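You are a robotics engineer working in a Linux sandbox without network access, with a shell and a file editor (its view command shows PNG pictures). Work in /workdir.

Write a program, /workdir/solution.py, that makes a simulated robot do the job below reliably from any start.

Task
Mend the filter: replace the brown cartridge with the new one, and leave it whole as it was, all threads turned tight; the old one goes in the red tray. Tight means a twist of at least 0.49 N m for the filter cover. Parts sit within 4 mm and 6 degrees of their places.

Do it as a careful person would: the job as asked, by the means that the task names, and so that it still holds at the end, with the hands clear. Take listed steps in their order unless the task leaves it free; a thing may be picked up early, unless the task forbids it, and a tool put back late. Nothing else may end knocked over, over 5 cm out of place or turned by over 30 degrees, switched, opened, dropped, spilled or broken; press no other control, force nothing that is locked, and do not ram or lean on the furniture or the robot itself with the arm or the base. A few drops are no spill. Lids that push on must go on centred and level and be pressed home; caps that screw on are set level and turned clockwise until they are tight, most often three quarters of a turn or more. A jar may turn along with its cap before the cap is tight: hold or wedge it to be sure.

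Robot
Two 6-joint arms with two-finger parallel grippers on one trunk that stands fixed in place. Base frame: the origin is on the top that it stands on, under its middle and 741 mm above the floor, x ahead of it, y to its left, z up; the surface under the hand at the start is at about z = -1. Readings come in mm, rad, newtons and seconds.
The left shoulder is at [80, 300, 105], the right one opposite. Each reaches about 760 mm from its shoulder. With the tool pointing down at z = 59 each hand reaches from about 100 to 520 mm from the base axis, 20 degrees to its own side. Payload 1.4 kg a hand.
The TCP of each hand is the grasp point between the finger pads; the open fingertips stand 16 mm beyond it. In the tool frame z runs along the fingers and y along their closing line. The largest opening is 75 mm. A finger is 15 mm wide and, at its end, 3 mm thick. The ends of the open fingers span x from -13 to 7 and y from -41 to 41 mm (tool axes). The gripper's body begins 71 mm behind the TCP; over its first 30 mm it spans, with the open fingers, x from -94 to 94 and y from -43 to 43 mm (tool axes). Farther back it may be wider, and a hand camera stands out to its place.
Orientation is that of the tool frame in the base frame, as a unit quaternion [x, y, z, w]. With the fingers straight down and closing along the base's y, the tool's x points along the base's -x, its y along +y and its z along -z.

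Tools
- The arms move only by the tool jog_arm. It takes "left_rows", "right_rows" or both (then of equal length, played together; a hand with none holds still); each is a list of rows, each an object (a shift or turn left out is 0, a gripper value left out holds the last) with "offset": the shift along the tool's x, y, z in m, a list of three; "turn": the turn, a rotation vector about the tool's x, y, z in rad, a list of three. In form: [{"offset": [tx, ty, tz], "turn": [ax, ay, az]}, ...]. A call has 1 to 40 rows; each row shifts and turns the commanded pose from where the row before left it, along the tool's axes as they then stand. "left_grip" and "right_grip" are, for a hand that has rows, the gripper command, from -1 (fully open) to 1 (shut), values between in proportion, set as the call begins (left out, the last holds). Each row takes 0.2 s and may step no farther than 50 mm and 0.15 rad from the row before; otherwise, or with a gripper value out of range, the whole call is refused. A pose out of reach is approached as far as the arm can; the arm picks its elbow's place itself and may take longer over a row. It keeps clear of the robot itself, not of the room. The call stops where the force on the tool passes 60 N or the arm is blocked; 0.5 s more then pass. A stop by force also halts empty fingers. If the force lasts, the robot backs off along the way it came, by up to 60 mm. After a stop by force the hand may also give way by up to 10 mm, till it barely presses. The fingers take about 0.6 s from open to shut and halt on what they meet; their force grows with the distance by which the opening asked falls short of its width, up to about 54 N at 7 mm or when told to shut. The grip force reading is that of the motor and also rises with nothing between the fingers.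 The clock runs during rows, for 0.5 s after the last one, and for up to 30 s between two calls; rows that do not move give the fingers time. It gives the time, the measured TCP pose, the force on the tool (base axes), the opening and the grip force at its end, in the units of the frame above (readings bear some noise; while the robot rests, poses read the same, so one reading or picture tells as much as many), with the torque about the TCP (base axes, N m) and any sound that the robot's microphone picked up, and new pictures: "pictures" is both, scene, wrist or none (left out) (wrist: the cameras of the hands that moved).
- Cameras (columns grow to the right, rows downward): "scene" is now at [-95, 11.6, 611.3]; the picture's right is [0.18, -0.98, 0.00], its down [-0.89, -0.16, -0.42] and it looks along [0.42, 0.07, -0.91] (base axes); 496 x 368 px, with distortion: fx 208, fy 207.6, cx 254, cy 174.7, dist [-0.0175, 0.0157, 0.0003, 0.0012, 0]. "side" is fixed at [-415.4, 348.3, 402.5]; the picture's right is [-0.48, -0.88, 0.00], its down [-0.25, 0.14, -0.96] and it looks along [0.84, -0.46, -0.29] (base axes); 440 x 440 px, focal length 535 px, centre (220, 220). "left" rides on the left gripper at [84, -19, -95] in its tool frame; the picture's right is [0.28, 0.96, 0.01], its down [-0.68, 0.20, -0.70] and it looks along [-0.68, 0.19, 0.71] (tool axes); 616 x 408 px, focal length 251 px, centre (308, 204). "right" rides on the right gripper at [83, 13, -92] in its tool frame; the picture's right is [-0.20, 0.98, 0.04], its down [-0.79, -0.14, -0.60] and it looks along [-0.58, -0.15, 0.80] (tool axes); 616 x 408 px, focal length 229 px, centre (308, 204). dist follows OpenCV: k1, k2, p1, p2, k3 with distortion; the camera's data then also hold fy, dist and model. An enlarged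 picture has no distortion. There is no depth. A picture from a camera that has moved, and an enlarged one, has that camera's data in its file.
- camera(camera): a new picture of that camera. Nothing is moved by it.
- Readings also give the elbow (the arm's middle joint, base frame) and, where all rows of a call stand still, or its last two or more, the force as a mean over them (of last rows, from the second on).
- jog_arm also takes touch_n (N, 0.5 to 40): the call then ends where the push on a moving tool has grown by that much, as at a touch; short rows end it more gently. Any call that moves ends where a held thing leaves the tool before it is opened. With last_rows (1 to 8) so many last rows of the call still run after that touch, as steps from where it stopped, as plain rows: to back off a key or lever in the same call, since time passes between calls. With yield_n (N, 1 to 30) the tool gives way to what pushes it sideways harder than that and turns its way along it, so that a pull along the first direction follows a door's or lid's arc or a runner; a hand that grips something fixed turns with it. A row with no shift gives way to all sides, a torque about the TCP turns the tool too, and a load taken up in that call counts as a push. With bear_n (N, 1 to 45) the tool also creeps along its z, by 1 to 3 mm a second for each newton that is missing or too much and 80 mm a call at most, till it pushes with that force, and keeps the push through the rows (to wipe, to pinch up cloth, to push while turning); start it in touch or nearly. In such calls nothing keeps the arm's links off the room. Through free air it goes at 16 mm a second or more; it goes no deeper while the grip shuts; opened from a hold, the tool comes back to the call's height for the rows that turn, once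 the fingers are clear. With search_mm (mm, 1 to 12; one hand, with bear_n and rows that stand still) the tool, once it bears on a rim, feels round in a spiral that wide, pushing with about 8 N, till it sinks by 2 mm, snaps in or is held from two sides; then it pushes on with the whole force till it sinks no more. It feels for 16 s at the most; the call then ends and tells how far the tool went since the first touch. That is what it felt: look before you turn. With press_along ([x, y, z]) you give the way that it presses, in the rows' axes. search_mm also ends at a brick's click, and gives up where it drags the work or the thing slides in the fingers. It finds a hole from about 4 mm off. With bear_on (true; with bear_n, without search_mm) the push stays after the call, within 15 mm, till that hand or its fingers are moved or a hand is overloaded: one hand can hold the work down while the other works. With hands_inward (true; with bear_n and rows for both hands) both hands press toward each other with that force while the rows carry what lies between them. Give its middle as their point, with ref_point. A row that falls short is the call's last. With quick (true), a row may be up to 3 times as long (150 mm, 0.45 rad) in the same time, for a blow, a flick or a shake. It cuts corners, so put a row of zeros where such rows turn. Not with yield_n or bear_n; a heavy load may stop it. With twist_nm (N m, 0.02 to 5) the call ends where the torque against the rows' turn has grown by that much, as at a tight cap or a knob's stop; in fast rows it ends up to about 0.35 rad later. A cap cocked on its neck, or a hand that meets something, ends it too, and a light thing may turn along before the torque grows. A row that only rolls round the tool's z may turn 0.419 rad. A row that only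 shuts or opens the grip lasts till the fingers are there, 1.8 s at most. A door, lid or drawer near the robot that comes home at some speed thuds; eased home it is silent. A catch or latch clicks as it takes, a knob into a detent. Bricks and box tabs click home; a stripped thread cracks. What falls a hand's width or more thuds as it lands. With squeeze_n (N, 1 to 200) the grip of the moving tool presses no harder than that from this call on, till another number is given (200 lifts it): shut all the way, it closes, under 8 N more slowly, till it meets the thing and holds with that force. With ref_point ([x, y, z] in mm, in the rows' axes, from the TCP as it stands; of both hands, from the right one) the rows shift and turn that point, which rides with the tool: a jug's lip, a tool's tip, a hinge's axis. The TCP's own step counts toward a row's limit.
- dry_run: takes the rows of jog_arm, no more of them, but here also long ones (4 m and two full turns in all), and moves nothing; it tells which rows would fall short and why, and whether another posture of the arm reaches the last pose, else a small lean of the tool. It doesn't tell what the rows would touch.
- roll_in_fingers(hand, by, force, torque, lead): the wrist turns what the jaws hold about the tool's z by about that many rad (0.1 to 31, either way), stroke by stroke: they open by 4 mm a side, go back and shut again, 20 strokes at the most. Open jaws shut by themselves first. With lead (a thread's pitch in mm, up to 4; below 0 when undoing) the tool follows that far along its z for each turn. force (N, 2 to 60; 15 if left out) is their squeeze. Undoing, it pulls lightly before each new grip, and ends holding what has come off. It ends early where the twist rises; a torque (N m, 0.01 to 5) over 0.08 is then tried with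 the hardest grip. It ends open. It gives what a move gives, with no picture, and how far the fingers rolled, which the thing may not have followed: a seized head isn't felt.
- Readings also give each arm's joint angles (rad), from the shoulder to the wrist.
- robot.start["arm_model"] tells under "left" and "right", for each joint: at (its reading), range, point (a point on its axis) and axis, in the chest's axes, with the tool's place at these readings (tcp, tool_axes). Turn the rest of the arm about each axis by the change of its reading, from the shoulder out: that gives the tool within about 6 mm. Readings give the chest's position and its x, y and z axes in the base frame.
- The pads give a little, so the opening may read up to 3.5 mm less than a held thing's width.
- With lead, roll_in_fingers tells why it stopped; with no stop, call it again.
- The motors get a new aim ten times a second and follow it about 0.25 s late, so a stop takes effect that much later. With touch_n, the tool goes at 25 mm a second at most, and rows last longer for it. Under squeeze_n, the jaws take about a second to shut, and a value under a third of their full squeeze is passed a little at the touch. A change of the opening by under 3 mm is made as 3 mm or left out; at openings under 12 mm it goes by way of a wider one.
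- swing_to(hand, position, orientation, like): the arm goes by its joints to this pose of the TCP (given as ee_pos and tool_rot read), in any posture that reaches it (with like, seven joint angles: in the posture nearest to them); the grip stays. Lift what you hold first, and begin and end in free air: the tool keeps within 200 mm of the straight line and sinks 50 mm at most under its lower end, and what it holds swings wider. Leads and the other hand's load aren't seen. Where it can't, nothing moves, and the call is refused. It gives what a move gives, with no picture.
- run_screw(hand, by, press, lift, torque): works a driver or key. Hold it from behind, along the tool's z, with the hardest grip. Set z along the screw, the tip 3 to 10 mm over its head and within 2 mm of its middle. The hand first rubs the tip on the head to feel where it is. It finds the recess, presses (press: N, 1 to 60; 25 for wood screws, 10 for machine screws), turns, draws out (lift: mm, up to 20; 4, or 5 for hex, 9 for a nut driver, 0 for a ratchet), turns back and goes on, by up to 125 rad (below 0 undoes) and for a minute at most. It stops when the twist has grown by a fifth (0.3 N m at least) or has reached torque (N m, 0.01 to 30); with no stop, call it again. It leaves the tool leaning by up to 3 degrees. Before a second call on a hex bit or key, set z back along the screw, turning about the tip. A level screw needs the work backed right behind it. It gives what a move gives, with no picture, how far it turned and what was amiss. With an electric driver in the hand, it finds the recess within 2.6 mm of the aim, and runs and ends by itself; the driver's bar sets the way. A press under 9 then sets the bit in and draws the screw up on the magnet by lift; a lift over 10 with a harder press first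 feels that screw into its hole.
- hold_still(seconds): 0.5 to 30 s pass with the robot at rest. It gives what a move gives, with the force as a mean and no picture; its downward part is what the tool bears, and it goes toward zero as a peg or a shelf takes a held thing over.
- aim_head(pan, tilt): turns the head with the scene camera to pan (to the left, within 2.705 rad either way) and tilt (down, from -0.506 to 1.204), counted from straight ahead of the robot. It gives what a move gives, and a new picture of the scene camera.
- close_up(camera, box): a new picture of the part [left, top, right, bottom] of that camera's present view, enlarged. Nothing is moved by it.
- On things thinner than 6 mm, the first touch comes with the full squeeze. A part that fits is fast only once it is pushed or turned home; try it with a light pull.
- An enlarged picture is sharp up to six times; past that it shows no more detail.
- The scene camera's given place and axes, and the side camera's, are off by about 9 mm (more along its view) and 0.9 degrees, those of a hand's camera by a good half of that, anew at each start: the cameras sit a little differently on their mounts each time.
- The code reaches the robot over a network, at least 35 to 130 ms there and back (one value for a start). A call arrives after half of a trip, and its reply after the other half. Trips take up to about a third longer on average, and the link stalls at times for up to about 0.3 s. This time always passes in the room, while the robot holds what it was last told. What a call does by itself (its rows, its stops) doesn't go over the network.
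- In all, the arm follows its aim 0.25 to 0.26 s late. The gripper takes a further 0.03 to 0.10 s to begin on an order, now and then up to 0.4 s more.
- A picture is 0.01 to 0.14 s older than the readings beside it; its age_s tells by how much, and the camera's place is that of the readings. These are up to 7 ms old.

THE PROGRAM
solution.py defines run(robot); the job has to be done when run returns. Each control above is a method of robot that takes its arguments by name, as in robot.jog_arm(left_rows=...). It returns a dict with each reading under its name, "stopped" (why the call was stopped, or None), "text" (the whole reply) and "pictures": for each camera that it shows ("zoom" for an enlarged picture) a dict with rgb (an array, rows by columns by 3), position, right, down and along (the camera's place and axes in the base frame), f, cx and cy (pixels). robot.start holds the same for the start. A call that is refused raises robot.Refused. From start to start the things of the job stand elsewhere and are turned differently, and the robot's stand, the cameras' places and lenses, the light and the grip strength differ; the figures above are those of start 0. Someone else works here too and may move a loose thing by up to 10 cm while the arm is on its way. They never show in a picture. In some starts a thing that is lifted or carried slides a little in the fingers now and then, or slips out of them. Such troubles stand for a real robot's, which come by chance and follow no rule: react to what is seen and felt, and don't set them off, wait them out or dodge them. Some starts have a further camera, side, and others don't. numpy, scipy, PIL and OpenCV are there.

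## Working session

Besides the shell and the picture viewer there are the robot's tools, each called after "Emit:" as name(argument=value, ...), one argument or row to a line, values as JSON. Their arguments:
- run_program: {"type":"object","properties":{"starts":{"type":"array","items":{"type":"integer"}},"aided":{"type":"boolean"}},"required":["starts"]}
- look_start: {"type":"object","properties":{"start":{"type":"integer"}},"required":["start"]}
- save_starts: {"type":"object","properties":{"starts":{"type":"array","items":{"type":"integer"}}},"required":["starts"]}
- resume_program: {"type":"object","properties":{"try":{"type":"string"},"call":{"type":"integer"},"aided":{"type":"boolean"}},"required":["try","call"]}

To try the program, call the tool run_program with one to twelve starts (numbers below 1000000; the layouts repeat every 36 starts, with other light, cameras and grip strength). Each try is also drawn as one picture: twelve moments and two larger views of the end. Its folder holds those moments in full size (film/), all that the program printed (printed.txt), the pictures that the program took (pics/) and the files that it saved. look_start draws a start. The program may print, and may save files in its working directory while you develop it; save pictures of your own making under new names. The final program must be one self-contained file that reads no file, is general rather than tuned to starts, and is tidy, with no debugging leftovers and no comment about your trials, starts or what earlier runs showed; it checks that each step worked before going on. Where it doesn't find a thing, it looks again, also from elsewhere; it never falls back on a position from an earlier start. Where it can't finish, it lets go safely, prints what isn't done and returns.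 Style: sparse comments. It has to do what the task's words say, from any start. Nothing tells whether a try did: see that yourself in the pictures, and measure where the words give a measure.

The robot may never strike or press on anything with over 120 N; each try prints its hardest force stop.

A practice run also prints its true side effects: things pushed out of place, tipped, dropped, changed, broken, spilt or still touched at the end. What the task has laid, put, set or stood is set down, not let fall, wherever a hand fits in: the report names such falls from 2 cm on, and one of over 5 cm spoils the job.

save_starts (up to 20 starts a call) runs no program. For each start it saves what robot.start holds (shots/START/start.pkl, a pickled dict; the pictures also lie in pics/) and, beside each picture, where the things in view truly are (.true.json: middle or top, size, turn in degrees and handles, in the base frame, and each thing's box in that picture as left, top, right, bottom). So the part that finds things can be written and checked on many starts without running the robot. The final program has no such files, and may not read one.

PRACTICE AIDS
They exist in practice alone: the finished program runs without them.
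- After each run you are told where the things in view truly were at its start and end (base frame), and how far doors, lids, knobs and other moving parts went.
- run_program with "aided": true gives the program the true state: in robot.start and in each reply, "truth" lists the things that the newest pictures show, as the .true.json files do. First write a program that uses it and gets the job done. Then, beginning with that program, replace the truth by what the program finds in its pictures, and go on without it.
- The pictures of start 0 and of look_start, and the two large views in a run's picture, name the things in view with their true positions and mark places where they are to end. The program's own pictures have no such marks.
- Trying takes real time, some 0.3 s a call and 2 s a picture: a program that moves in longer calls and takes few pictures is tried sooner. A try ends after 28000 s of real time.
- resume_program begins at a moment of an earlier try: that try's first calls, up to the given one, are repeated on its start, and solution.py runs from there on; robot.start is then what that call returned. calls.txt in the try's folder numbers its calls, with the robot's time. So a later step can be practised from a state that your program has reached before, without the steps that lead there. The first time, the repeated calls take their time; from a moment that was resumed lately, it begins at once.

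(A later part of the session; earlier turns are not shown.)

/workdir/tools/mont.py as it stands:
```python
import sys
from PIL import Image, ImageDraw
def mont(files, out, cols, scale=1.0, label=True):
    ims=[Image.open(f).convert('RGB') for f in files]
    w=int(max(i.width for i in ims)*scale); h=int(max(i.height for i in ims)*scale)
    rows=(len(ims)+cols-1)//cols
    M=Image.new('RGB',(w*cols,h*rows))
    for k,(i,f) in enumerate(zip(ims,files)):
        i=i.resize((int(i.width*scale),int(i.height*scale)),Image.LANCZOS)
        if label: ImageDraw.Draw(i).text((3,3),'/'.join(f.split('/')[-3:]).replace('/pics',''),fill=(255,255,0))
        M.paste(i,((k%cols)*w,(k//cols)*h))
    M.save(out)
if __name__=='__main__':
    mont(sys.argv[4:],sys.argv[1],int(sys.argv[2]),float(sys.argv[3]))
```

```bash
cd /workdir && cat src/a_geometry.py src/b_vision.py
```

```text
"""Replaces the cartridge of the water filter."""
import contextlib
import itertools

import cv2
import numpy as np
from scipy.sparse.csgraph import dijkstra
from scipy.spatial import ConvexHull
from scipy.spatial.transform import Rotation

UP = np.array([0.0, 0.0, 1.0])
DEG = np.pi / 180


# ---------------------------------------------------------------- geometry (mm, rad)

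def norm(a):
    return np.linalg.norm(a, axis=-1)


def dot(a, b):
    return np.sum(a * b, axis=-1)


def unit(a):
    return a / (norm(a)[..., None] + 1e-12)


def rot(vector):
    return Rotation.from_rotvec(np.reshape(vector, (-1, 3))).as_matrix().reshape(np.shape(vector) + (3,))


def rotvec(R):
    return Rotation.from_matrix(np.array(R)).as_rotvec()


def about(axis, angle):
    return rot(np.multiply.outer(angle, axis))


def apply(R, vector):
    return (R @ vector[..., None])[..., 0]


def angle_about(axis, a, b):
    return np.arctan2(dot(axis, np.cross(a, b)), dot(a, b) - dot(axis, a) * dot(axis, b))


def bearing(vector):
    return np.arctan2(vector[..., 1], vector[..., 0])


def wrap(angle, period=2 * np.pi):
    return (angle + period / 2) % period - period / 2


def aim(azimuth, lean):
    """Tool axes with the fingers leaning from straight down toward azimuth, closing level."""
    return about(UP, azimuth) @ about([0, -1, 0], lean) @ np.diag([-1.0, 1.0, -1.0])


def grid(*axes):
    return np.stack(np.meshgrid(*axes, indexing="ij"), axis=-1).reshape(-1, len(axes)).astype(float)


class Pose:
    """A rigid placement, or an array of them."""

    def __init__(self, p=(0, 0, 0), R=np.eye(3)):
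        shape = np.broadcast_shapes(np.shape(p)[:-1], np.shape(R)[:-2])
        self.p, self.R = np.zeros(shape + (3,)) + p, np.zeros(shape + (3, 3)) + R

    def __matmul__(self, other):
        return Pose(self.p + apply(self.R, other.p), self.R @ other.R)

    def __call__(self, points):
        return points @ self.R.swapaxes(-1, -2) + (self.p if np.ndim(points) == 1 else self.p[..., None, :])

    def __getitem__(self, k):
        return Pose(self.p[k], self.R[k])

    def __len__(self):
        return len(self.p)

    @property
    def axis(self):
        return self.R[..., 2]

    @property
    def yaw(self):
        return bearing(self.R[..., 0])

    @property
    def tilt(self):
        return np.arccos(np.clip(self.R[..., 2, 2], -1, 1))

    def inverse(self):
        back = self.R.swapaxes(-1, -2)
        return Pose(-apply(back, self.p), back)

    def shifted(self, d):
        return Pose(self.p + d, self.R)

    def raised(self, height):
        return self.shifted(np.multiply.outer(height, UP))

    def turned(self, vector, centre):
        R = rot(vector)
        return Pose(centre + apply(R, self.p - centre), R @ self.R)

    def righted(self):
        return self.turned(self.tilt * unit(np.cross(self.axis, UP)), self.p)

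    def step_to(self, other, pivot=(0, 0, 0)):
        return np.r_[other(pivot) - self(pivot), rotvec(other.R @ self.R.T)]


class Chain:
    """Kinematics of one arm: a vertical joint, three parallel ones and two that cross at the wrist."""

    def __init__(self, start, hand):
        model = start["arm_model"][hand]
        chest = Pose(start["chest position"], np.transpose(start["chest axes"]))
        real = norm(model["axis"]) > 0.5
        self.home = np.array(model["at"])[real]
        self.low, self.high = np.array(model["range"])[real].T
        self.points = chest(np.array(model["point"])[real])
        self.axes = unit(np.array(model["axis"])[real]) @ chest.R.T
        self.tool = chest @ Pose(model["tcp"], rot(rotvec(np.transpose(model["tool_axes"]))))
        self.points[4:] = self.points[5] + self.axes[5] * dot(self.axes[5], self.points[4] - self.points[5])

    def links(self, q):
        turns = (Pose().turned(np.multiply.outer(q[..., j] - self.home[j], self.axes[j]), self.points[j]) for j in range(6))
        return list(itertools.accumulate(turns, Pose.__matmul__))

    def forward(self, q):
        return self.links(q)[-1] @ self.tool

    def inverse(self, pose):
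        (foot, shoulder, elbow, pitch, wrist, _), (upright, side, _, _, across, roll) = self.points, self.axes
        move = pose @ self.tool.inverse()
        swing = angle_about(upright, wrist - foot, move(wrist) - foot)
        move = Pose().turned(np.multiply.outer(-swing, upright), foot) @ move
        bend = angle_about(side, roll, move.R @ roll)
        rest = about(side, -bend) @ move.R
        wave = angle_about(across, roll, rest @ roll)
        twist = angle_about(roll, across, about(across, -wave) @ rest @ across)
        reach = move(wrist) - about(side, bend) @ (wrist - pitch) - shoulder
        upper, fore = elbow - shoulder, pitch - elbow
        cos = (dot(reach, reach) - upper @ upper - fore @ fore) / (2 * norm(upper) * norm(fore))
        fold = np.arccos(np.clip(cos, -1, 1)) - angle_about(side, upper, fore)
        lift = angle_about(side, upper + about(side, fold) @ fore, reach)
        fold = np.where(np.abs(cos) < 0.995, fold, -np.pi)
        return self.home + np.stack([swing, lift, fold, wrap(bend - lift - fold + 1.5) - 1.5, wave, twist], axis=-1)

    def margin(self, q):
        return np.minimum(q - self.low, self.high - q).min(axis=-1)


# ---------------------------------------------------------------- matching solids to pictures

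def squash(x):
    return 0.5 + 0.5 * np.tanh(x)


def camera_pose(picture):
    return Pose(picture["position"], rot(rotvec(np.column_stack([picture[k] for k in ("right", "down", "along")]))))


class View:
    """An undistorted picture, its camera, and how well each pixel matches each paint."""

    def __init__(self, name, picture, grey=None):
        rgb = np.asarray(picture["rgb"])
        self.name, self.size = name, np.array(rgb.shape[1::-1])
        self.pose = self.told = camera_pose(picture)
        self.f, self.centre = float(picture["f"]), np.array([picture["cx"], picture["cy"]], float) - 0.5
        if picture.get("dist") is not None:
            ideal = np.array([[self.f, 0, self.centre[0]], [0, self.f, self.centre[1]], [0, 0, 1]])
            real = ideal.copy()
            real[1, 1] = picture.get("fy", self.f)
            maps = cv2.initUndistortRectifyMap(real, np.array(picture["dist"], float), None, ideal, rgb.shape[1::-1], cv2.CV_32FC1)
            rgb = cv2.remap(rgb, *maps, cv2.INTER_LINEAR, borderMode=cv2.BORDER_REPLICATE)
        self.rgb = cv2.GaussianBlur(rgb.astype(np.float32), (0, 0), 0.7) + 4
        self.robot_depth = np.full(rgb.shape[:2], 5000, np.float32)
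        self.fingers, self.play = [], np.zeros(6)
        self.grey = self.table_colour() if grey is None else grey
        self.maps = self.classify()

    def table_colour(self):
        uv = self.project(grid(range(20, 480, 8), range(-480, 480, 8), [0]))
        colours = self.sample(self.rgb, uv[self.inside(uv)])
        tint = colours.max(axis=1) / colours.min(axis=1)
        colours = colours[tint <= max(1.45, np.percentile(tint, 25))]
        return np.median(colours / colours.mean(axis=1, keepdims=True), axis=0) * np.median(colours)

    def classify(self):
        r, g, b = np.log(self.rgb / self.grey).transpose(2, 0, 1)
        light = np.log(self.rgb.mean(axis=2) / self.grey.mean())
        tint = squash((np.hypot(r - g, g - b) - 0.22) / 0.07)
        hue, glare = np.arctan2(r - g, g - b), squash((self.rgb[..., 0] - 235) / 15)
        return {
            "light": light,
            "tint": tint,
            "blue": squash((b - r - 0.32) / 0.2),
            "yellow": squash((g - b - 0.2 + 0.15 * glare) / 0.1) * squash((0.36 + 0.5 * glare - np.abs(hue - 0.3)) / 0.12),
            "brown": squash((r - g - 0.14) / 0.08) * squash((0.56 - (r - g)) / 0.12) * squash((0.42 - np.abs(hue - 0.95)) / 0.15),
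            "red": squash((r - g - 0.22) / 0.12) * squash((hue - 0.8) / 0.2),
            "white": (light - 0.6 * tint) / 0.25,
            "dark": (-light - 0.4 * tint) / 0.5,
        }

    def project(self, points):
        local = (points - self.pose.p) @ self.pose.R
        return self.centre + self.f * local[..., :2] / np.maximum(local[..., 2:], 1.0)

    def depth(self, points):
        return np.maximum((points - self.pose.p) @ self.pose.axis, 1.0)

    def scale(self, points):
        return self.f / self.depth(points)

    def inside(self, uv, border=3):
        return np.all((uv >= border) & (uv <= self.size - 1 - border), axis=-1)

    def shows(self, points):
        uv = self.project(points)
        return self.inside(uv) & (self.depth(points) < self.sample(self.robot_depth, uv))

    @staticmethod
    def sample(image, uv):
        if uv.size == 0:
            return np.zeros(uv.shape[:-1] + image.shape[2:], np.float32)
        places = uv.reshape(-1, uv.shape[-2], 2).astype(np.float32)
        return cv2.remap(image, places, None, cv2.INTER_LINEAR, borderMode=cv2.BORDER_REPLICATE).reshape(uv.shape[:-1] + image.shape[2:])

    def mask(self, balls):
        depth = self.depth(balls[:, :3])
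        for k in np.argsort(-depth)[:np.sum(depth > 60)]:
            centre = np.round(self.project(balls[k, :3])).astype(int).tolist()
            cv2.circle(self.robot_depth, centre, int(self.f * balls[k, 3] / depth[k]) + 1, depth[k], -1)


class Lathe:
    """A solid of revolution. The profile (r, z) runs out along the bottom, up, and in along the top.

    bore: the corners that show as the rim of a dark hole.
    """

    def __init__(self, profile, paint, bore=()):
        self.profile, self.paint, self.bore = np.array(profile, float), paint, bore
        self.step = np.roll(self.profile, -1, axis=0) - self.profile
        self.normal = unit(self.step[:, ::-1] * [1, -1])

    def raised(self, height):
        return Lathe(self.profile + [0, height], self.paint, self.bore)

    def contour(self, eye, gap):
        """Yields points, tangents and outward directions of the outline seen from eye."""
        def spin(rz, phi):
            return np.stack(np.broadcast_arrays(rz[..., 0] * np.cos(phi), rz[..., 0] * np.sin(phi), rz[..., 1]), axis=-1)

        radial = np.array([1.0, 0.0])
        for k, (corner, step, normal) in enumerate(zip(self.profile, self.step, self.normal)):
            before = self.normal[k - 1]
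            if corner[0] > 0 and before @ step < 0:
                phi = np.linspace(0, 2 * np.pi, int(2 * np.pi * corner[0] / gap) + 4, endpoint=False)
                points, out = spin(corner, phi), spin(before + normal, phi)
                facing = [dot(spin(n, phi), eye - points) > 0 for n in (before, normal)]
                keep = facing[0] != facing[1]
                if k in self.bore:
                    keep, out = facing[int(abs(normal[1]) > abs(before[1]))], spin(-radial, phi)
                yield points[keep], spin(radial, phi + np.pi / 2)[keep], out[keep]
            if normal[0] > 0.05:
                cos = (corner[0] - normal[1] * (eye[2] - corner[1]) / normal[0]) / (norm(eye[:2]) + 1e-9)
                if abs(cos) < 1:
                    n = int(norm(step) / gap) + 1
                    along = corner + np.outer((np.arange(n) + 0.5) / n, step)
                    for side in (-1, 1):
                        phi = np.full(n, bearing(eye) + side * np.arccos(cos))
                        yield spin(along, phi), spin(unit(step), phi), spin(normal, phi)

    def hits(self, points, rays, near, far):
        """Which rays meet the solid at a distance between near and far."""
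        (nr, nz), level = self.normal.T, dot(self.normal, self.profile)
        pz, dz = level - nz * points[:, 2:], -nz * rays[:, 2:]
        pp, pd, dd = (dot(a[:, :2], b[:, :2])[:, None] for a, b in ((points, points), (points, rays), (rays, rays)))
        a, b, c = nr ** 2 * dd - dz ** 2, nr ** 2 * pd - pz * dz, nr ** 2 * pp - pz ** 2
        a = np.where(np.abs(a) < 1e-12, 1e-12, a)
        square = np.where(np.abs(nr) < 1e-6, 0, b * b - a * c)
        met = np.zeros(len(points), bool)
        for sign in (-1, 1):
            t = (-b + sign * np.sqrt(np.maximum(square, 0))) / a
            radius = np.sqrt(np.maximum(pp + 2 * t * pd + t * t * dd, 0))
            rz = np.stack([radius, points[:, 2:] + t * rays[:, 2:]], axis=-1) - self.profile
            share = dot(rz, self.step) / dot(self.step, self.step)
            on = (square >= 0) & (share >= 0) & (share <= 1) & (np.abs(dot(rz, self.normal)) < 0.01)
            met |= np.any(on & (t > near) & (t < np.reshape(far, (-1, 1))), axis=1)
        return met


class Hull:
    """A convex solid, grown by a rounding radius."""

    def __init__(self, corners, paint, radius=0.0):
        self.corners, self.paint, self.radius = np.array(corners, float), paint, radius
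        hull = ConvexHull(self.corners)
        self.planes = hull.equations
        self.edges = np.array([(*np.delete(face, i), k, other) for k, face in enumerate(hull.simplices)
                               for i, other in enumerate(hull.neighbors[k]) if k < other])

    def raised(self, height):
        return Hull(self.corners + height * UP, self.paint, self.radius)

    def contour(self, eye, gap):
        facing = self.planes @ np.r_[eye, 1] > self.radius
        i, j, face, other = self.edges[facing[self.edges[:, 2]] != facing[self.edges[:, 3]]].T
        step = self.corners[j] - self.corners[i]
        out = unit(np.cross(step, eye - self.corners[i]))
        out *= np.sign(dot(out, self.planes[face, :3] + self.planes[other, :3]))[:, None]
        for corner, step, out in zip(self.corners[i], step, out):
            n = int(norm(step) / gap) + 1
            points = corner + np.outer((np.arange(n) + 0.5) / n, step) + self.radius * out
            yield points, np.tile(unit(step), (n, 1)), np.tile(out, (n, 1))

    def hits(self, points, rays, near, far):
        rate = rays @ self.planes[:, :3].T
        rate = np.where(np.abs(rate) < 1e-9, 1e-9, rate)
        t = (0.55 * self.radius - points @ self.planes[:, :3].T - self.planes[:, 3]) / rate
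        enter, leave = np.where(rate < 0, t, -np.inf).max(axis=1), np.where(rate > 0, t, np.inf).min(axis=1)
        return np.maximum(enter, near) < np.minimum(leave, far)


class Outline:
    """The outline of some solids at a pose in one view, less what they and other solids hide."""

    def __init__(self, view, solids, pose, others=(), gap=2.0):
        eye = pose.inverse()(view.pose.p)
        pieces = [(*piece, np.full(len(piece[0]), solid.paint)) for solid in solids for piece in solid.contour(eye, gap)]
        points, tangent, out, paint = map(np.concatenate, zip(*pieces))
        points, tangent, out = pose(points), tangent @ pose.R.T, out @ pose.R.T
        sight, far = unit(view.pose.p - points), norm(view.pose.p - points)
        seen, plain = paint != "none", np.zeros(len(points), bool)
        for group, at in [(solids, pose), *others, *((group, view.pose @ at) for group, at in view.fingers)]:
            local, rays = at.inverse()(points + 0.05 * out), sight @ at.R
            for solid in group:
                seen &= ~solid.hits(local, rays, 0.7, far)
                alike = seen & (paint == solid.paint)
                plain[alike] |= solid.hits(local[alike], -rays[alike], 0.7, 400)
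        seen &= ~(plain & (paint == "dark"))
        uv = view.project(points)
        normal = unit(view.project(points + 0.1 * tangent) - uv)[:, ::-1] * [1, -1]
        normal *= np.sign(dot(normal, view.project(points + 0.1 * out) - uv))[:, None]
        self.view, self.points, self.uv, self.normal = view, points[seen], uv[seen], normal[seen]
        self.paint, self.plain = paint[seen], plain[seen]

    def contrast(self, uv, reach):
        """How much the picture on both sides of these spots looks like this outline (up to 1)."""
        maps, score = self.view.maps, np.zeros(uv.shape[:-1], np.float32)
        for paint in np.unique(self.paint):
            k = self.paint == paint
            sides = uv[..., k, :] - reach * self.normal[k], uv[..., k, :] + reach * self.normal[k]
            inner, outer = (View.sample(maps[paint], side) for side in sides)
            if paint == "dark":
                score[..., k] = np.tanh(inner - outer)
            elif paint == "white":
                step = np.tanh(inner - outer)
                score[..., k] = np.maximum(step, -0.5 * step) * squash(inner + 2.5)
            else:
                shade = np.subtract(*(View.sample(maps["light"], side) for side in sides))
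                shade = 0.6 * np.minimum(inner, outer) * np.tanh(np.abs(shade) / 0.2)
                score[..., k] = inner - outer + shade * np.where(self.plain[k], 1, 0.4)
        return score

    def scores(self, shifts, reach_mm):
        if len(self.points) < 10:
            return np.zeros(len(shifts))
        view, points = self.view, self.points + shifts[:, None]
        shown = view.shows(points)
        score = self.contrast(view.project(points), max(1.2, reach_mm * view.scale(self.points.mean(axis=0))))
        return (score * shown).sum(axis=1) / np.maximum(shown.sum(axis=1), 0.75 * len(self.points))

    def edges(self, reach):
        """The distance along each normal to the best edge within reach pixels, and its strength."""
        d = np.arange(-np.ceil(reach) - 0.5, np.ceil(reach) + 1, 0.5)
        line = self.uv + d[:, None, None] * self.normal
        side = self.normal[:, ::-1] * [1, -1]
        inner, outer = (sum(View.sample(self.view.rgb, line + a * self.normal + s * side) for s in (-1, 0, 1)) for a in (-0.7, 0.7))
        slope, match = norm(outer - inner), self.contrast(line[1:-1], 2)
        low, mid, high = slope[:-2], slope[1:-1], slope[2:]
        worth = (mid > low) * (mid >= high) * match * np.sqrt(mid) * np.exp(-0.7 * (d[1:-1, None] / reach) ** 2)
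        best = worth.argmax(axis=0), np.arange(len(self.points))
        low, mid, high = low[best], mid[best], high[best]
        offset = d[1:-1][best[0]] + 0.25 * np.clip((high - low) / (2 * mid - low - high + 1e-6), -1, 1)
        return offset, np.clip(match[best], 0, 1) * (worth[best] > 0)


class Fit:
    """The pose near a guess at which solids match the edges in some views.

    doubt: the standard deviations of the guess: level shift, height, tilt and turn, the last two about the pivot.
    quality is the share of the visible outline that lies on fitting edges, length is that part in mm.
    """

    def __init__(self, views, solids, guess, doubt, pivot, others=()):
        level, height, tilt, turn = np.maximum(doubt, 1e-4)
        spread = np.diag(np.square([level, level, height, tilt, tilt, turn]))
        spread[3:, 3:] += turn ** 2 * np.outer(guess.axis, guess.axis)
        prior = np.linalg.inv(spread)
        outlines = [Outline(view, solids, guess, others, 5.0) for view in views]
        self.pose = guess.shifted(self.best_shift(outlines, np.minimum(3 * np.array([level, level, height]), 63)))
        self.quality, self.length, self.information = 0.0, 0.0, np.zeros((6, 6))
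        reach_mm = 6.0
        for _ in range(16):
            centre = self.pose(pivot)
            rows = [self.measure(Outline(view, solids, self.pose, others), centre, reach_mm) for view in views]
            slopes, offset, weight, agreed = map(np.concatenate, zip(*rows))
            self.quality, self.length = agreed.sum() / max(len(agreed), 30), 2.0 * agreed.sum()
            self.information = (slopes.T * weight) @ slopes
            step = np.linalg.solve(self.information + prior, slopes.T @ (weight * offset) - prior @ guess.step_to(self.pose, pivot))
            self.pose = self.pose.turned(step[3:], centre).shifted(step[:3])
            if norm(step[:3]) + 60 * norm(step[3:]) < 0.2 * reach_mm:
                if reach_mm < 1.5:
                    break
                reach_mm *= 0.6

    @staticmethod
    def best_shift(outlines, span):
        best, scale = np.zeros(3), span + 1
        for step in (7.0, 3.0):
            shifts = best + grid(*(np.arange(-(s // step), s // step + 1) * step for s in span))
            score = sum(outline.scores(shifts, 0.6 * step) for outline in outlines)
            best, span = shifts[np.argmax(score - 0.04 * norm(shifts / scale) ** 2)], np.minimum(span, 1.3 * step)
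        return best

    @staticmethod
    def measure(outline, centre, reach_mm):
        view, points = outline.view, outline.points
        reach = np.clip(reach_mm * view.scale(centre), 2, 20)
        offset, strength = outline.edges(reach)
        slope = np.stack([dot(view.project(points + 0.1 * e) - outline.uv, outline.normal) / 0.1 for e in np.eye(3)], axis=1)
        noise = max(0.6, 0.25 * reach)
        weight = np.minimum(strength / 0.5, 1) / (1 + (offset / noise) ** 2) ** 2 / 2.4 ** 2
        rows = np.hstack([slope, np.cross(points - centre, slope)]), offset, weight, (strength > 0.12) & (np.abs(offset) < 2 * noise)
        shown = view.shows(points)
        return [row[shown] for row in rows]


def best_spin(views, solids, pose, others=()):
    spun = pose @ Pose(R=about(UP, np.arange(0, 180, 7.5) * DEG))
    scores = [sum(Outline(view, solids, one, others, 3.0).scores(np.zeros((1, 3)), 2.5)[0] for view in views) for one in spun]
    return spun[int(np.argmax(scores))]


def candidates(view, solids, rests):
    """Yields the rests, shifted over the table, that match well: best first, and well apart."""
    shifts = grid(np.arange(-37.5, 40, 5), np.arange(-37.5, 40, 5), [0])
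    found = []
    for rest in rests:
        for block in grid([120, 360, 600], range(-360, 361, 240), [0]):
            outline = Outline(view, solids, rest.shifted(block), gap=7.0)
            for tile in grid([-80, 0, 80], [-80, 0, 80], [0]):
                found.append((outline.scores(tile + shifts[::3], 8).max(), rest.shifted(block + tile)))
    tiles, found = sorted(found, key=lambda entry: -entry[0])[:60], []
    for _, pose in tiles:
        scores = Outline(view, solids, pose, gap=6.0).scores(shifts, 4)
        found.append((scores.max(), pose.shifted(shifts[scores.argmax()])))
    given = []
    for score, pose in sorted(found, key=lambda entry: -entry[0]):
        if score > 0.1 and all(norm(pose.p - other.p) > 25 for other in given):
            given.append(pose)
            yield pose
```

```bash
cd /workdir && for d in runs/0{17,18,19,20,21,22,23,24,25,30,31}_*; do if [ -f $d/log.txt ]; then s=$(grep -a "TROUBLE" $d/log.txt | grep -av INJECT | grep -aE "slipped|left the tool" | sed 's/.*TROUBLE//' | cut -c1-70 | tr '\n' ';'); echo "$(basename $d) $s"; fi; done | awk 'NF>1' | cut -c1-220; ls -d runs/0{17,18,19,20,21,22,23,24,25,30,31}_* | wc -l
```

```text
023_start74  the cover slipped out of the left hand;
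023_start80  the cover slipped out of the left hand;
024_start108  the cover slipped out of the left hand;
024_start117  the cover slipped out of the right hand;
024_start120  the cover slipped out of the left hand;
030_start145  the left arm fell short: stopped in row 2 (left hand): the held thing;
030_start151  the cover slipped out of the left hand;
030_start153  the cover slipped out of the left hand;
031_start159  the left arm fell short: stopped in row 5 (left hand): the held thing;
031_start180  the right arm fell short: stopped in row 2 (right hand): the held thi; the old cartridge slipped out of the left hand;
63
```

```bash
cd /workdir && cat tools/lg.sh tools/tr.sh tools/cases.py tools/pic.py tools/dev.py tools/build.py | cut -c1-240
```

```text
#!/bin/bash
# lg.sh run from to [width] : log lines by call number
awk -v a=$2 -v b=$3 '$1+0>=a && $1+0<=b' runs/$1/log.txt | sed -E 's/ +/ /g; s/\[ /[/g; s/ \]/]/g' | cut -c1-${4:-230}
#!/bin/bash
grep -B${2:-5} -A${4:-0} -m${3:-1} TROUBLE runs/$1/log.txt | sed -E 's/ +/ /g; s/\[ /[/g; s/ \]/]/g' | cut -c1-200
# cases.py 'glob' 'python condition on c' [n to draw] [max cases]: refit recorded cases, draw the worst
exec(open('tools/dev.py').read())
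import collections
C=[c for d in sorted(glob.glob('runs/'+sys.argv[1])) for c in load(d[5:])['cases'] if eval(sys.argv[2],{'c':c,'cam':c['views'][0]['name'],'thing':c['thing'],'ok':c.get('ok'),'held':c.get('held'),'q':c['quality'],'n':c['n']})]
N=int(sys.argv[3]) if len(sys.argv)>3 else 6;MAX=int(sys.argv[4]) if len(sys.argv)>4 else 300
if len(C)>MAX: C=[C[i] for i in np.random.default_rng(0).permutation(len(C))[:MAX]]
Q=collections.defaultdict(list)
for c in C:
    f=refit(c)[0];c['new']=f.quality;Q[(str(c['thing']),'scene' if c['views'][0]['name']=='scene' else 'wrist',bool(c.get('held')))].append((c['quality'],f.quality,norm(Pose(*c['pose']).step_to(f.pose,c['pivot'])[:3])))
for k in sorted(Q): a=np.array(Q[k]);print(k,len(a),'old',np.percentile(a[:,0],[0,10,50]),'new',np.percentile(a[:,1],[0,10,50,100]),'shift',np.percentile(a[:,2],[50,100]))
ims=[];seen=collections.Counter()
for c in sorted(C,key=lambda c:c['new']*(-1 if 'best' in sys.argv else 1)):
    key=(c['run'],c['thing'],c['views'][0]['name']);seen[key]+=1
    if len(ims)==N or seen[key]>(1 if 'all' not in sys.argv else 99): continue
    f,views,solids,others=refit(c);v=views[-1];o=Outline(v,solids,f.pose,others,2.0)
    if len(o.uv)<5: continue
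    uv=np.clip(o.uv,0,v.size);mid=(uv.min(0)+uv.max(0))/2;k=min(380/(np.ptp(uv,axis=0).max()+20),5)
    im=cv2.warpAffine(np.clip(v.rgb*1.2,0,255).astype(np.uint8),np.array([[k,0,200-k*mid[0]],[0,k,200-k*mid[1]]]),(400,400),flags=cv2.INTER_CUBIC)
    reach=np.clip(1.3*v.scale(f.pose(c['pivot'])),2,20);off,st=o.edges(reach)
    for p,a,b,sh in zip(o.uv,off,st,v.shows(o.points)):
        if sh: cv2.circle(im,tuple(np.round(((p-mid)*k+200)*16).astype(int)),14,(0,255,0) if abs(a)<max(1.2,reach/2) and b>0.12 else (255,0,0),-1,cv2.LINE_AA,4)
    if v.name!='scene': im=im[::-1,::-1].copy()
    cv2.putText(im,f"{c['run']} #{c['n']} {v.name} q{f.quality:.2f}",(3,14),0,0.45,(255,255,0));ims.append(im)
if ims: save(ims,3)
# pic.py cols scale run:call ... : montage of the pictures taken at those calls
import sys,pickle,glob,subprocess
fs=[]
for a in sys.argv[3:]:
    d,n=a.split(':');r=pickle.load(open(f'runs/{d}/rec.pkl','rb'));m=min(r['snaps'])
    files=sorted((f for f in glob.glob(f'runs/{d}/pics/*.png') if '/000_' not in f),key=lambda f:int(f.split('/')[-1].split('_')[0]))
    for k in n.split(','):
        i=int(k)-1-m+(1 if m else 0)
        while not r['calls'][i][2]['pictures']: i-=1
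        fs+=[files[p['index']] for p in r['calls'][i][2]['pictures'].values()]
subprocess.run(['python3','tools/mont.py','tmp/a.png',sys.argv[1],sys.argv[2],*fs])
import pickle,glob,sys,json,time
for f in sorted(glob.glob('src/*.py')): exec(compile(open(f).read(),f,'exec'))
np.set_printoptions(precision=2,suppress=True,linewidth=220)
def load(d):
    r=pickle.load(open(f'runs/{d}/rec.pkl','rb'))
    files=sorted((f for f in glob.glob(f'runs/{d}/pics/*.png') if '/000_' not in f),key=lambda f:int(f.split('/')[-1].split('_')[0]))
    for c in r['cases']:
        c['run']=d
        for x in c['views']: x['file']=files[x['picture']['index']] if x['picture']['index']<len(files) else None
    return r
def ungroup(g): return [([globals()[s[0]](*s[1:]) for s in solids],Pose(*at)) for solids,at in g]
def unview(x):
    v=View(x['name'],{**x['picture'],'rgb':cv2.imread(x['file'])[:,:,::-1]},x['grey']);v.pose=Pose(*x['pose']);v.fingers=ungroup(x['fingers'])
    for m in x['masks']: v.mask(m.astype(float))
    return v
def refit(c):
    views=[unview(x) for x in c['views']];(solids,guess),=ungroup(c['solids']);others=ungroup(c['others'])
    return Fit(views,solids,guess,c['doubt'],c['pivot'],others),views,solids,others
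def shot(st):
    s=pickle.load(open(f'shots/{st}/start.pkl','rb'));T={}
    for f in glob.glob(f'shots/{st}/pics/*.true.json'):
        for t in json.load(open(f))['things']: T[t['name']]=t
    return s,T
SHOTS=sorted(int(p.split('/')[1]) for p in glob.glob('shots/*/start.pkl'))
def truth(r): return {t['name']:t for t in r['truth']}
def tpose(t): return Pose([*t['centre'][:2],t['foot_top_z'][0]],about(UP,t['yaw']*DEG))
def draw(v,items,k=2,flip=False,gain=1.3):
    im=cv2.resize(np.clip(v.rgb*gain,0,255).astype(np.uint8),None,fx=k,fy=k,interpolation=cv2.INTER_CUBIC)
    for i,(solids,pose) in enumerate(items):
        o=Outline(v,solids,pose,[x for j,x in enumerate(items) if j!=i],max(2.0,4/k/v.scale(pose.p)))
        if not len(o.points): continue
        off,st=o.edges(3)
        for uv,a,b,sh in zip(o.uv,off,st,v.shows(o.points)):
            if sh: cv2.circle(im,tuple(np.round(((uv+0.5)*k-0.5)*16).astype(int)),14,(0,255,0) if abs(a)<1.2 and b>0.12 else (255,0,0),-1,cv2.LINE_AA,4)
    return im[::-1,::-1].copy() if flip else im
def save(ims,cols,name='tmp/a.png'):
    h=max(i.shape[0] for i in ims);w=max(i.shape[1] for i in ims);rows=(len(ims)+cols-1)//cols
    M=np.zeros((h*rows,w*cols,3),np.uint8)
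    for k,i in enumerate(ims): M[k//cols*h:k//cols*h+i.shape[0],k%cols*w:k%cols*w+i.shape[1]]=i
    cv2.imwrite(name,M[:,:,::-1])
# build.py [final] [exp.py] [RUN:CALL]   (exp.py defines exp(job); RUN:CALL embeds the state for resume_program)
import glob,sys,pickle,base64,zlib
s=''.join(open(f).read() for f in sorted(glob.glob('src/*.py')))
if 'final' not in sys.argv: s+=open('tools/hooks.py').read()
for f in sys.argv[1:]:
    if f.endswith('.py'):
        t=open(f).read();s+=t+('\nDev.exp = exp\n' if 'def exp(' in t else '')
    if ':' in f:
        run,n=f.split(':');r=pickle.load(open(f'runs/{run}/rec.pkl','rb'))
        last=r['calls'][int(n)-1-min(r['snaps'])+(1 if min(r['snaps']) else 0)][2]
        s+=f"\nDev.resumes.append(pickle.loads(zlib.decompress(base64.b64decode({base64.b64encode(zlib.compress(pickle.dumps((r['start'],r['snaps'][int(n)],int(n),list(last['left_ee_pos'])+list(last['right_ee_pos'])+[last['time_s']]))))!r})
open('solution.py','w').write(s);compile(s,'solution.py','exec');print(len(s.splitlines()),'lines')
```

```bash
cd /workdir && for r in 121 157 160; do echo == $r; grep -a -A60 "INJECT " runs/031_start$r/log.txt | grep -aE "plug|TROUBLE|fingers" | sed -E 's/ +/ /g' | cut -c1-190 | head -16; done; python3 tools/pic.py 3 1 031_start121:270 031_start157:256 031_start160:250
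```

```text
== 121
 231 444 INJECT guide plug 60
 233 449 fingers> r 75 -> 75.0 force 0.1 at[331.4 -125.3 197.6] 
 235 452 fingers> r 0 -> 0.0 force 41.3 at[330.4 -126.8 205.4] 
 235 452 TROUBLE INJECTED drop of the guide plug
 249 458 match> guide plug scene NO q0.05 L12 d[1.0 -0.8 0.3][-0.2 0.3 -0.0] at[263.9 -98.5 135.1] y86 t30.7 T[473 -248 10] y-163 t157 
 250 458 match> guide plug scene NO q0.08 L22 d[-3.9 0.1 -1.0][-0.2 -0.4 0.3] at[284.7 -1.6 133.8] y78 t31.4 T[473 -248 10] y-163 t157 
 251 458 match> guide plug scene NO q0.10 L26 d[-3.3 1.0 -0.9][-0.1 -0.1 -0.1] at[270.7 -111.3 133.8] y87 t31.0 T[473 -248 10] y-163 t157 
 252 458 match> guide plug scene NO q0.36 L78 d[-9.2 4.3 -0.4][0.1 -0.0 0.0] at[478.3 -263.2 8.0] y0 t0.1 T[473 -248 10] y-163 t157 
 253 458 match> guide plug scene NO q0.43 L116 d[5.0 -6.1 0.2][0.0 0.0 0.0] at[467.5 -258.6 8.7] y0 t0.0 T[473 -248 10] y-163 t157 
 254 458 match> guide plug scene NO q0.15 L30 d[-0.4 -4.8 -0.0][0.0 0.0 0.0] at[322.1 2.7 8.4] y0 t0.0 T[473 -248 10] y-163 t157 
 255 458 match> guide plug scene NO q0.11 L18 d[-1.8 2.6 -0.1][-0.0 -0.0 0.0] at[305.7 -124.9 8.4] y0 t0.0 T[473 -248 10] y-163 t157 
 256 458 match> guide plug scene NO q0.60 L122 d[0.7 -0.9 0.3][3.9 2.6 1.3] at[468.5 -258.7 11.4] y136 t150.6 T[473 -248 10] y-163 t157 
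 257 458 match> guide plug scene NO q0.48 L118 d[-4.6 8.8 -3.2][-10.2 -3.9 -7.0] at[475.0 -263.7 7.7] y-124 t20.5 T[473 -248 10] y-163 t157 
 258 458 match> guide plug scene NO q0.27 L64 d[3.2 4.7 0.4][-1.1 -2.5 -2.7] at[480.7 -270.3 11.5] y-91 t147.0 T[473 -248 10] y-163 t157 
 259 458 match> guide plug scene NO q0.18 L48 d[4.8 3.0 1.2][-0.5 0.4 0.3] at[453.0 -249.5 12.2] y0 t25.4 T[473 -248 10] y-163 t157 
 259 458 find> guide plug NOT FOUND () T[473 -248 10] y-163 t157 (3s cpu)
== 157
 232 440 INJECT guide plug 130
 234 447 fingers> r 75 -> 74.9 force 0.0 at[337.3 -195.8 195.1] 
 236 450 fingers> r 0 -> 0.0 force 36.7 at[337.0 -196.6 205.5] 
 236 450 TROUBLE INJECTED drop of the guide plug
 251 455 match> guide plug scene NO q0.05 L12 d[-11.8 -14.5 -1.2][-1.8 -3.8 -3.6] at[252.8 -113.8 132.7] y84 t33.6 T[314 -154 10] y174 t167 
 252 455 match> guide plug scene NO q0.04 L12 d[2.5 -0.9 0.5][-0.3 -0.2 -0.1] at[278.3 -15.2 134.4] y78 t31.4 T[314 -154 10] y174 t167 
 253 455 match> guide plug scene NO q0.09 L24 d[-2.5 1.0 -0.5][0.1 -0.0 0.1] at[287.8 -2.2 133.4] y78 t30.9 T[314 -154 10] y174 t167 
 254 455 match> guide plug scene NO q0.28 L76 d[-4.0 -3.7 -0.1][0.0 -0.0 0.0] at[318.5 -161.2 7.5] y0 t0.0 T[314 -154 10] y174 t167 
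 255 455 match> guide plug scene NO q0.13 L24 d[-0.2 -6.5 -0.0][0.0 0.0 -0.0] at[327.3 1.0 7.6] y-0 t0.0 T[314 -154 10] y174 t167 
 256 455 match> guide plug scene ok q0.86 L214 d[-1.3 -3.4 -0.7][9.4 26.6 11.7] at[313.8 -160.9 9.6] y-172 t165.8 T[314 -154 10] y174 t167 
 258 462 fingers> l 75 -> 74.5 force 0.1 at[299.3 294.4 304.0] 
 265 473 fingers> l 0 -> 54.6 force 42.1 at[326.8 -59.0 115.7] 
== 160
 229 433 INJECT guide plug 130
 231 440 fingers> r 75 -> 75.0 force 0.1 at[323.5 -203.5 199.5] 
 233 443 fingers> r 0 -> 0.0 force 44.8 at[323.8 -203.2 209.4] 
 233 443 TROUBLE INJECTED drop of the guide plug
 247 448 match> guide plug scene NO q0.06 L16 d[-7.6 1.4 -1.7][-0.1 -1.1 -0.8] at[246.8 -122.5 137.6] y80 t31.7 T[502 -342 12] y-83 t180 
 248 448 match> guide plug scene NO q0.01 L2 d[3.1 1.0 0.8][-0.5 -0.0 -0.3] at[261.1 -99.8 146.0] y78 t22.8 T[502 -342 12] y-83 t180 
 249 448 match> guide plug scene NO q0.02 L6 d[-1.7 -2.7 -0.2][-0.1 -0.1 -0.1] at[275.9 -123.0 145.1] y77 t23.0 T[502 -342 12] y-83 t180 
 250 448 match> guide plug scene ok q0.82 L220 d[-4.7 4.5 -0.1][-0.2 -0.3 0.0] at[507.8 -348.0 13.0] y0 t0.4 T[502 -342 12] y-83 t180 
 252 452 fingers> l 75 -> 74.7 force 0.0 at[299.4 300.9 302.4] 
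 261 465 fingers> l 0 -> 52.8 force 41.3 at[296.7 -70.2 123.0] 
 274 483 fingers> l 63 -> 62.7 force 0.1 at[266.6 137.4 106.5] 
 276 486 fingers> l 75 -> 74.9 force 0.0 at[266.3 138.0 106.9] 
```

View /workdir/tmp/a.png

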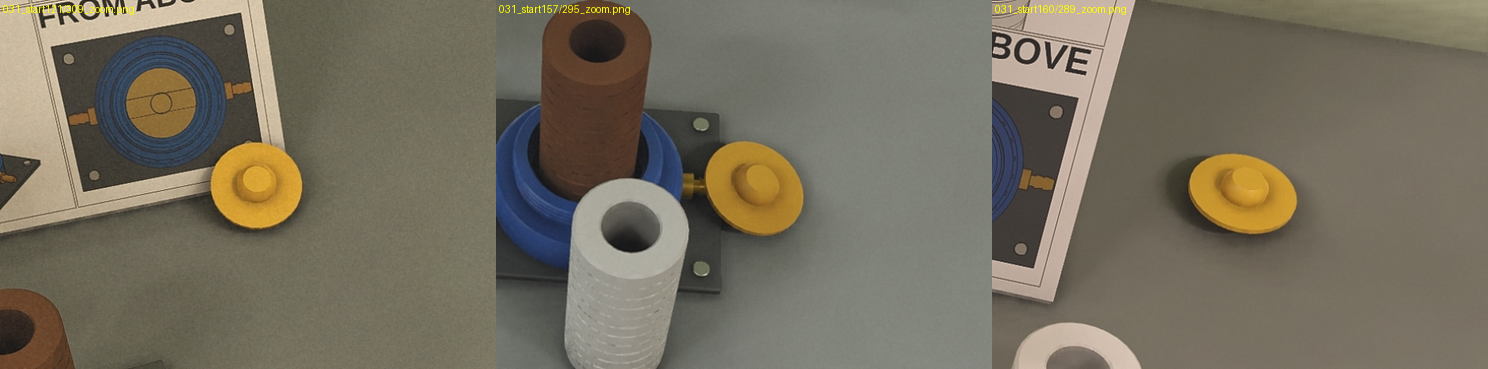

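```bash
cd /workdir && grep -a -n "take guide plug\|TROUBLE" runs/031_start160/log.txt | cut -c1-150; awk '$1+0>=340' runs/031_start160/log.txt | grep -a -A48 -m1 "take guide plug" | sed -E 's/ +/ /g' | cut -c1-190
```

```text
261: 216  413   take guide plug
285: 233  443   TROUBLE INJECTED drop of the guide plug
392: 330  531   take guide plug
403: 339  544     TROUBLE the right hand did not get hold of the guide plug
416: 357  554   take guide plug
429: 368  568     TROUBLE the right hand did not get hold of the guide plug
442: 386  578   take guide plug
451: 393  589     TROUBLE the right hand did not get hold of the guide plug
464: 411  598   take guide plug
473: 418  609     TROUBLE the right hand did not get hold of the guide plug
486: 436  619   take guide plug
495: 443  630     TROUBLE the right hand did not get hold of the guide plug
508: 461  640   take guide plug
518: 469  652     TROUBLE the right hand did not get hold of the guide plug
 357 554 take guide plug
 357 554 grasp right guide plug
 358 556 fingers> r 50 -> 50.1 force 0.1 at[298.7 -298.0 303.2] 
 359 559 follow> r[477 -339 93] az-16 ln35 e[-0.9 0.4 -3.3]0.2 F[-0 2 2] Tz0.07 w50 
 360 559 match> guide plug right ok q0.91 L236 d[-8.8 -2.5 -0.5][-0.3 -0.1 0.0] at[497.8 -350.8 14.7] y-0 t1.3 T[503 -341 12] y-83 t180 
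 361 561 follow> r[497 -348 50] az-16 ln36 e[2.2 1.1 0.5]0.1 F[-1 1 3] Tz-0.07 w50 
 362 561 match> guide plug right ok q0.78 L192 d[-0.6 1.1 0.2][0.1 0.2 -0.0] at[497.2 -349.7 14.9] y-0 t1.1 T[503 -341 12] y-83 t180 
 363 562 follow> r[496 -349 50] az-16 ln36 e[2.5 -0.5 0.9]0.2 F[6 1 -0] Tz-0.05 w50 
 364 563 follow> r[493 -349 47] az-16 ln35 e[-0.4 -0.4 -2.4]0.3 F[7 0 0] Tz0.0 w50 
 365 564 follow> r[494 -349 47] az-17 ln35 e[-0.2 -0.6 -2.1]0.2 F[3 -0 -2] Tz0.08 w50 
 366 565 follow> r[494 -349 33] az-17 ln35 e[0.5 -0.8 -1.5]0.3 F[1 0 3] Tz0.1 w50 
 367 566 follow> r[495 -349 34] az-17 ln36 e[1.0 -0.7 -0.7]0.3 F[6 -1 0] Tz0.05 w50 
 368 568 fingers> r 0 -> 24.2 force 41.3 at[494.8 -349.1 33.8] 
 368 568 TROUBLE the right hand did not get hold of the guide plug
 368 568 withdraw left
 369 569 withdraw right
 373 574 fingers> r 56 -> 56.2 force 0.1 at[494.3 -350.1 32.7] 
 374 575 follow> r[468 -345 95] az-17 ln36 e[-1.3 -2.1 0.6]0.3 F[-1 -1 -4] Tz0.07 w56 
 375 578 follow> r[299 -301 302] az-0 ln55 e[-1.3 -1.4 1.9]0.4 F[1 -1 -3] Tz-0.1 w56 
 375 578 review 
 377 578 match> leaflet scene ok q1.00 L1464 d[0.0 -0.0 -0.0][0.0 0.0 0.0] at[585.1 -54.8 131.8] y-16 t0.3 T[581 -50 131] y-106 t0 
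 379 578 match> red tray scene ok q0.94 L550 d[-0.1 -0.0 0.2][-0.0 0.0 0.0] at[269.4 135.0 17.4] y61 t0.1 T[267 138 16] y-119 t0 
 381 578 match> cover scene ok q0.87 L936 d[-0.1 -0.0 0.1][0.0 0.0 -0.1] at[358.9 316.5 79.7] y-0 t0.1 T[352 319 80] y-180 t0 
 383 578 match> old cartridge scene ok q0.99 L474 d[-0.0 -0.1 0.0][-0.0 -0.0 -0.0] at[274.6 133.3 65.8] y74 t0.9 T[270 136 65] y-105 t0 
 385 578 match> guide plug scene ok q0.81 L216 d[8.9 -2.4 0.4][0.2 -0.1 0.1] at[506.1 -352.1 15.3] y0 t1.0 T[502 -345 12] y-85 t180 
 386 578 carry guide plug
 386 578 take guide plug
 386 578 grasp right guide plug
 387 581 fingers> r 50 -> 50.2 force 0.0 at[297.8 -300.7 302.2] 
 388 584 follow> r[475 -342 95] az-16 ln35 e[-2.2 1.6 -1.3]0.4 F[-0 -0 2] Tz0.1 w50 
 389 584 match> guide plug right ok q0.89 L234 d[-8.6 -2.5 -0.7][-0.3 -0.1 0.0] at[497.5 -354.6 14.6] y0 t1.3 T[502 -345 12] y-85 t180 
 390 585 follow> r[494 -354 50] az-17 ln36 e[0.2 -0.7 0.9]0.1 F[0 0 2] Tz-0.1 w50 
 391 585 match> guide plug right ok q0.84 L206 d[-0.9 1.1 0.6][0.1 0.1 -0.0] at[496.6 -353.5 15.2] y0 t1.2 T[502 -345 12] y-85 t180 
 392 587 follow> r[493 -353 34] az-16 ln35 e[-0.7 -0.7 -0.5]0.1 F[-1 -2 3] Tz0.03 w50 
 393 589 fingers> r 0 -> 24.2 force 40.9 at[492.8 -352.5 34.0] 
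 393 589 TROUBLE the right hand did not get hold of the guide plug
 393 589 withdraw left
 394 590 withdraw right
 398 594 fingers> r 56 -> 56.2 force 0.1 at[492.7 -353.8 34.9] 
 399 596 follow> r[467 -345 94] az-16 ln35 e[-0.4 1.1 -2.0]0.3 F[-0 -2 -4] Tz0.11 w56 
 400 598 follow> r[297 -299 302] az0 ln55 e[-2.4 0.8 1.5]0.5 F[0 0 -3] Tz-0.12 w56 
 400 598 review 
 402 598 match> leaflet scene ok q1.00 L1464 d[0.0 0.0 -0.0][0.0 0.0 0.0] at[585.1 -54.8 131.8] y-16 t0.4 T[581 -50 131] y-106 t0 
 404 598 match> red tray scene ok q0.93 L544 d[-0.1 -0.1 0.2][-0.0 0.0 -0.0] at[269.3 134.9 17.6] y61 t0.2 T[267 138 16] y-119 t0 
 406 598 match> cover scene ok q0.88 L952 d[-0.1 -0.1 0.1][0.0 -0.0 0.1] at[358.8 316.4 79.7] y-0 t0.1 T[352 319 80] y-180 t0 
 408 598 match> old cartridge scene ok q0.99 L474 d[-0.0 -0.0 0.1][0.0 -0.0 0.0] at[274.6 133.3 65.8] y74 t0.9 T[270 136 65] y-105 t0 
 410 598 match> guide plug scene ok q0.80 L214 d[9.1 1.1 0.3][0.2 -0.1 0.1] at[505.7 -352.4 15.6] y0 t1.0 T[502 -346 12] y-85 t180 
 411 598 carry guide plug
 411 598 take guide plug
```

```bash
cd /workdir && python3 tools/cases.py '031_start1[28][01]' "(thing=='guide plug' and 0.4<q<0.7) or (thing is None and n<40 and q<0.7 and '180' in c['run'])" 12 300 all best | cut -c1-200
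```

```text
('None', 'scene', False) 1 old [0.64 0.64 0.64] new [0.64 0.64 0.64 0.64] shift [0. 0.]
('None', 'wrist', False) 15 old [0.39 0.4  0.57] new [0.39 0.4  0.57 0.61] shift [0. 0.]
('guide plug', 'scene', False) 6 old [0.43 0.46 0.56] new [0.43 0.46 0.56 0.61] shift [0. 0.]
('guide plug', 'wrist', False) 1 old [0.41 0.41 0.41] new [0.41 0.41 0.41 0.41] shift [0. 0.]
```

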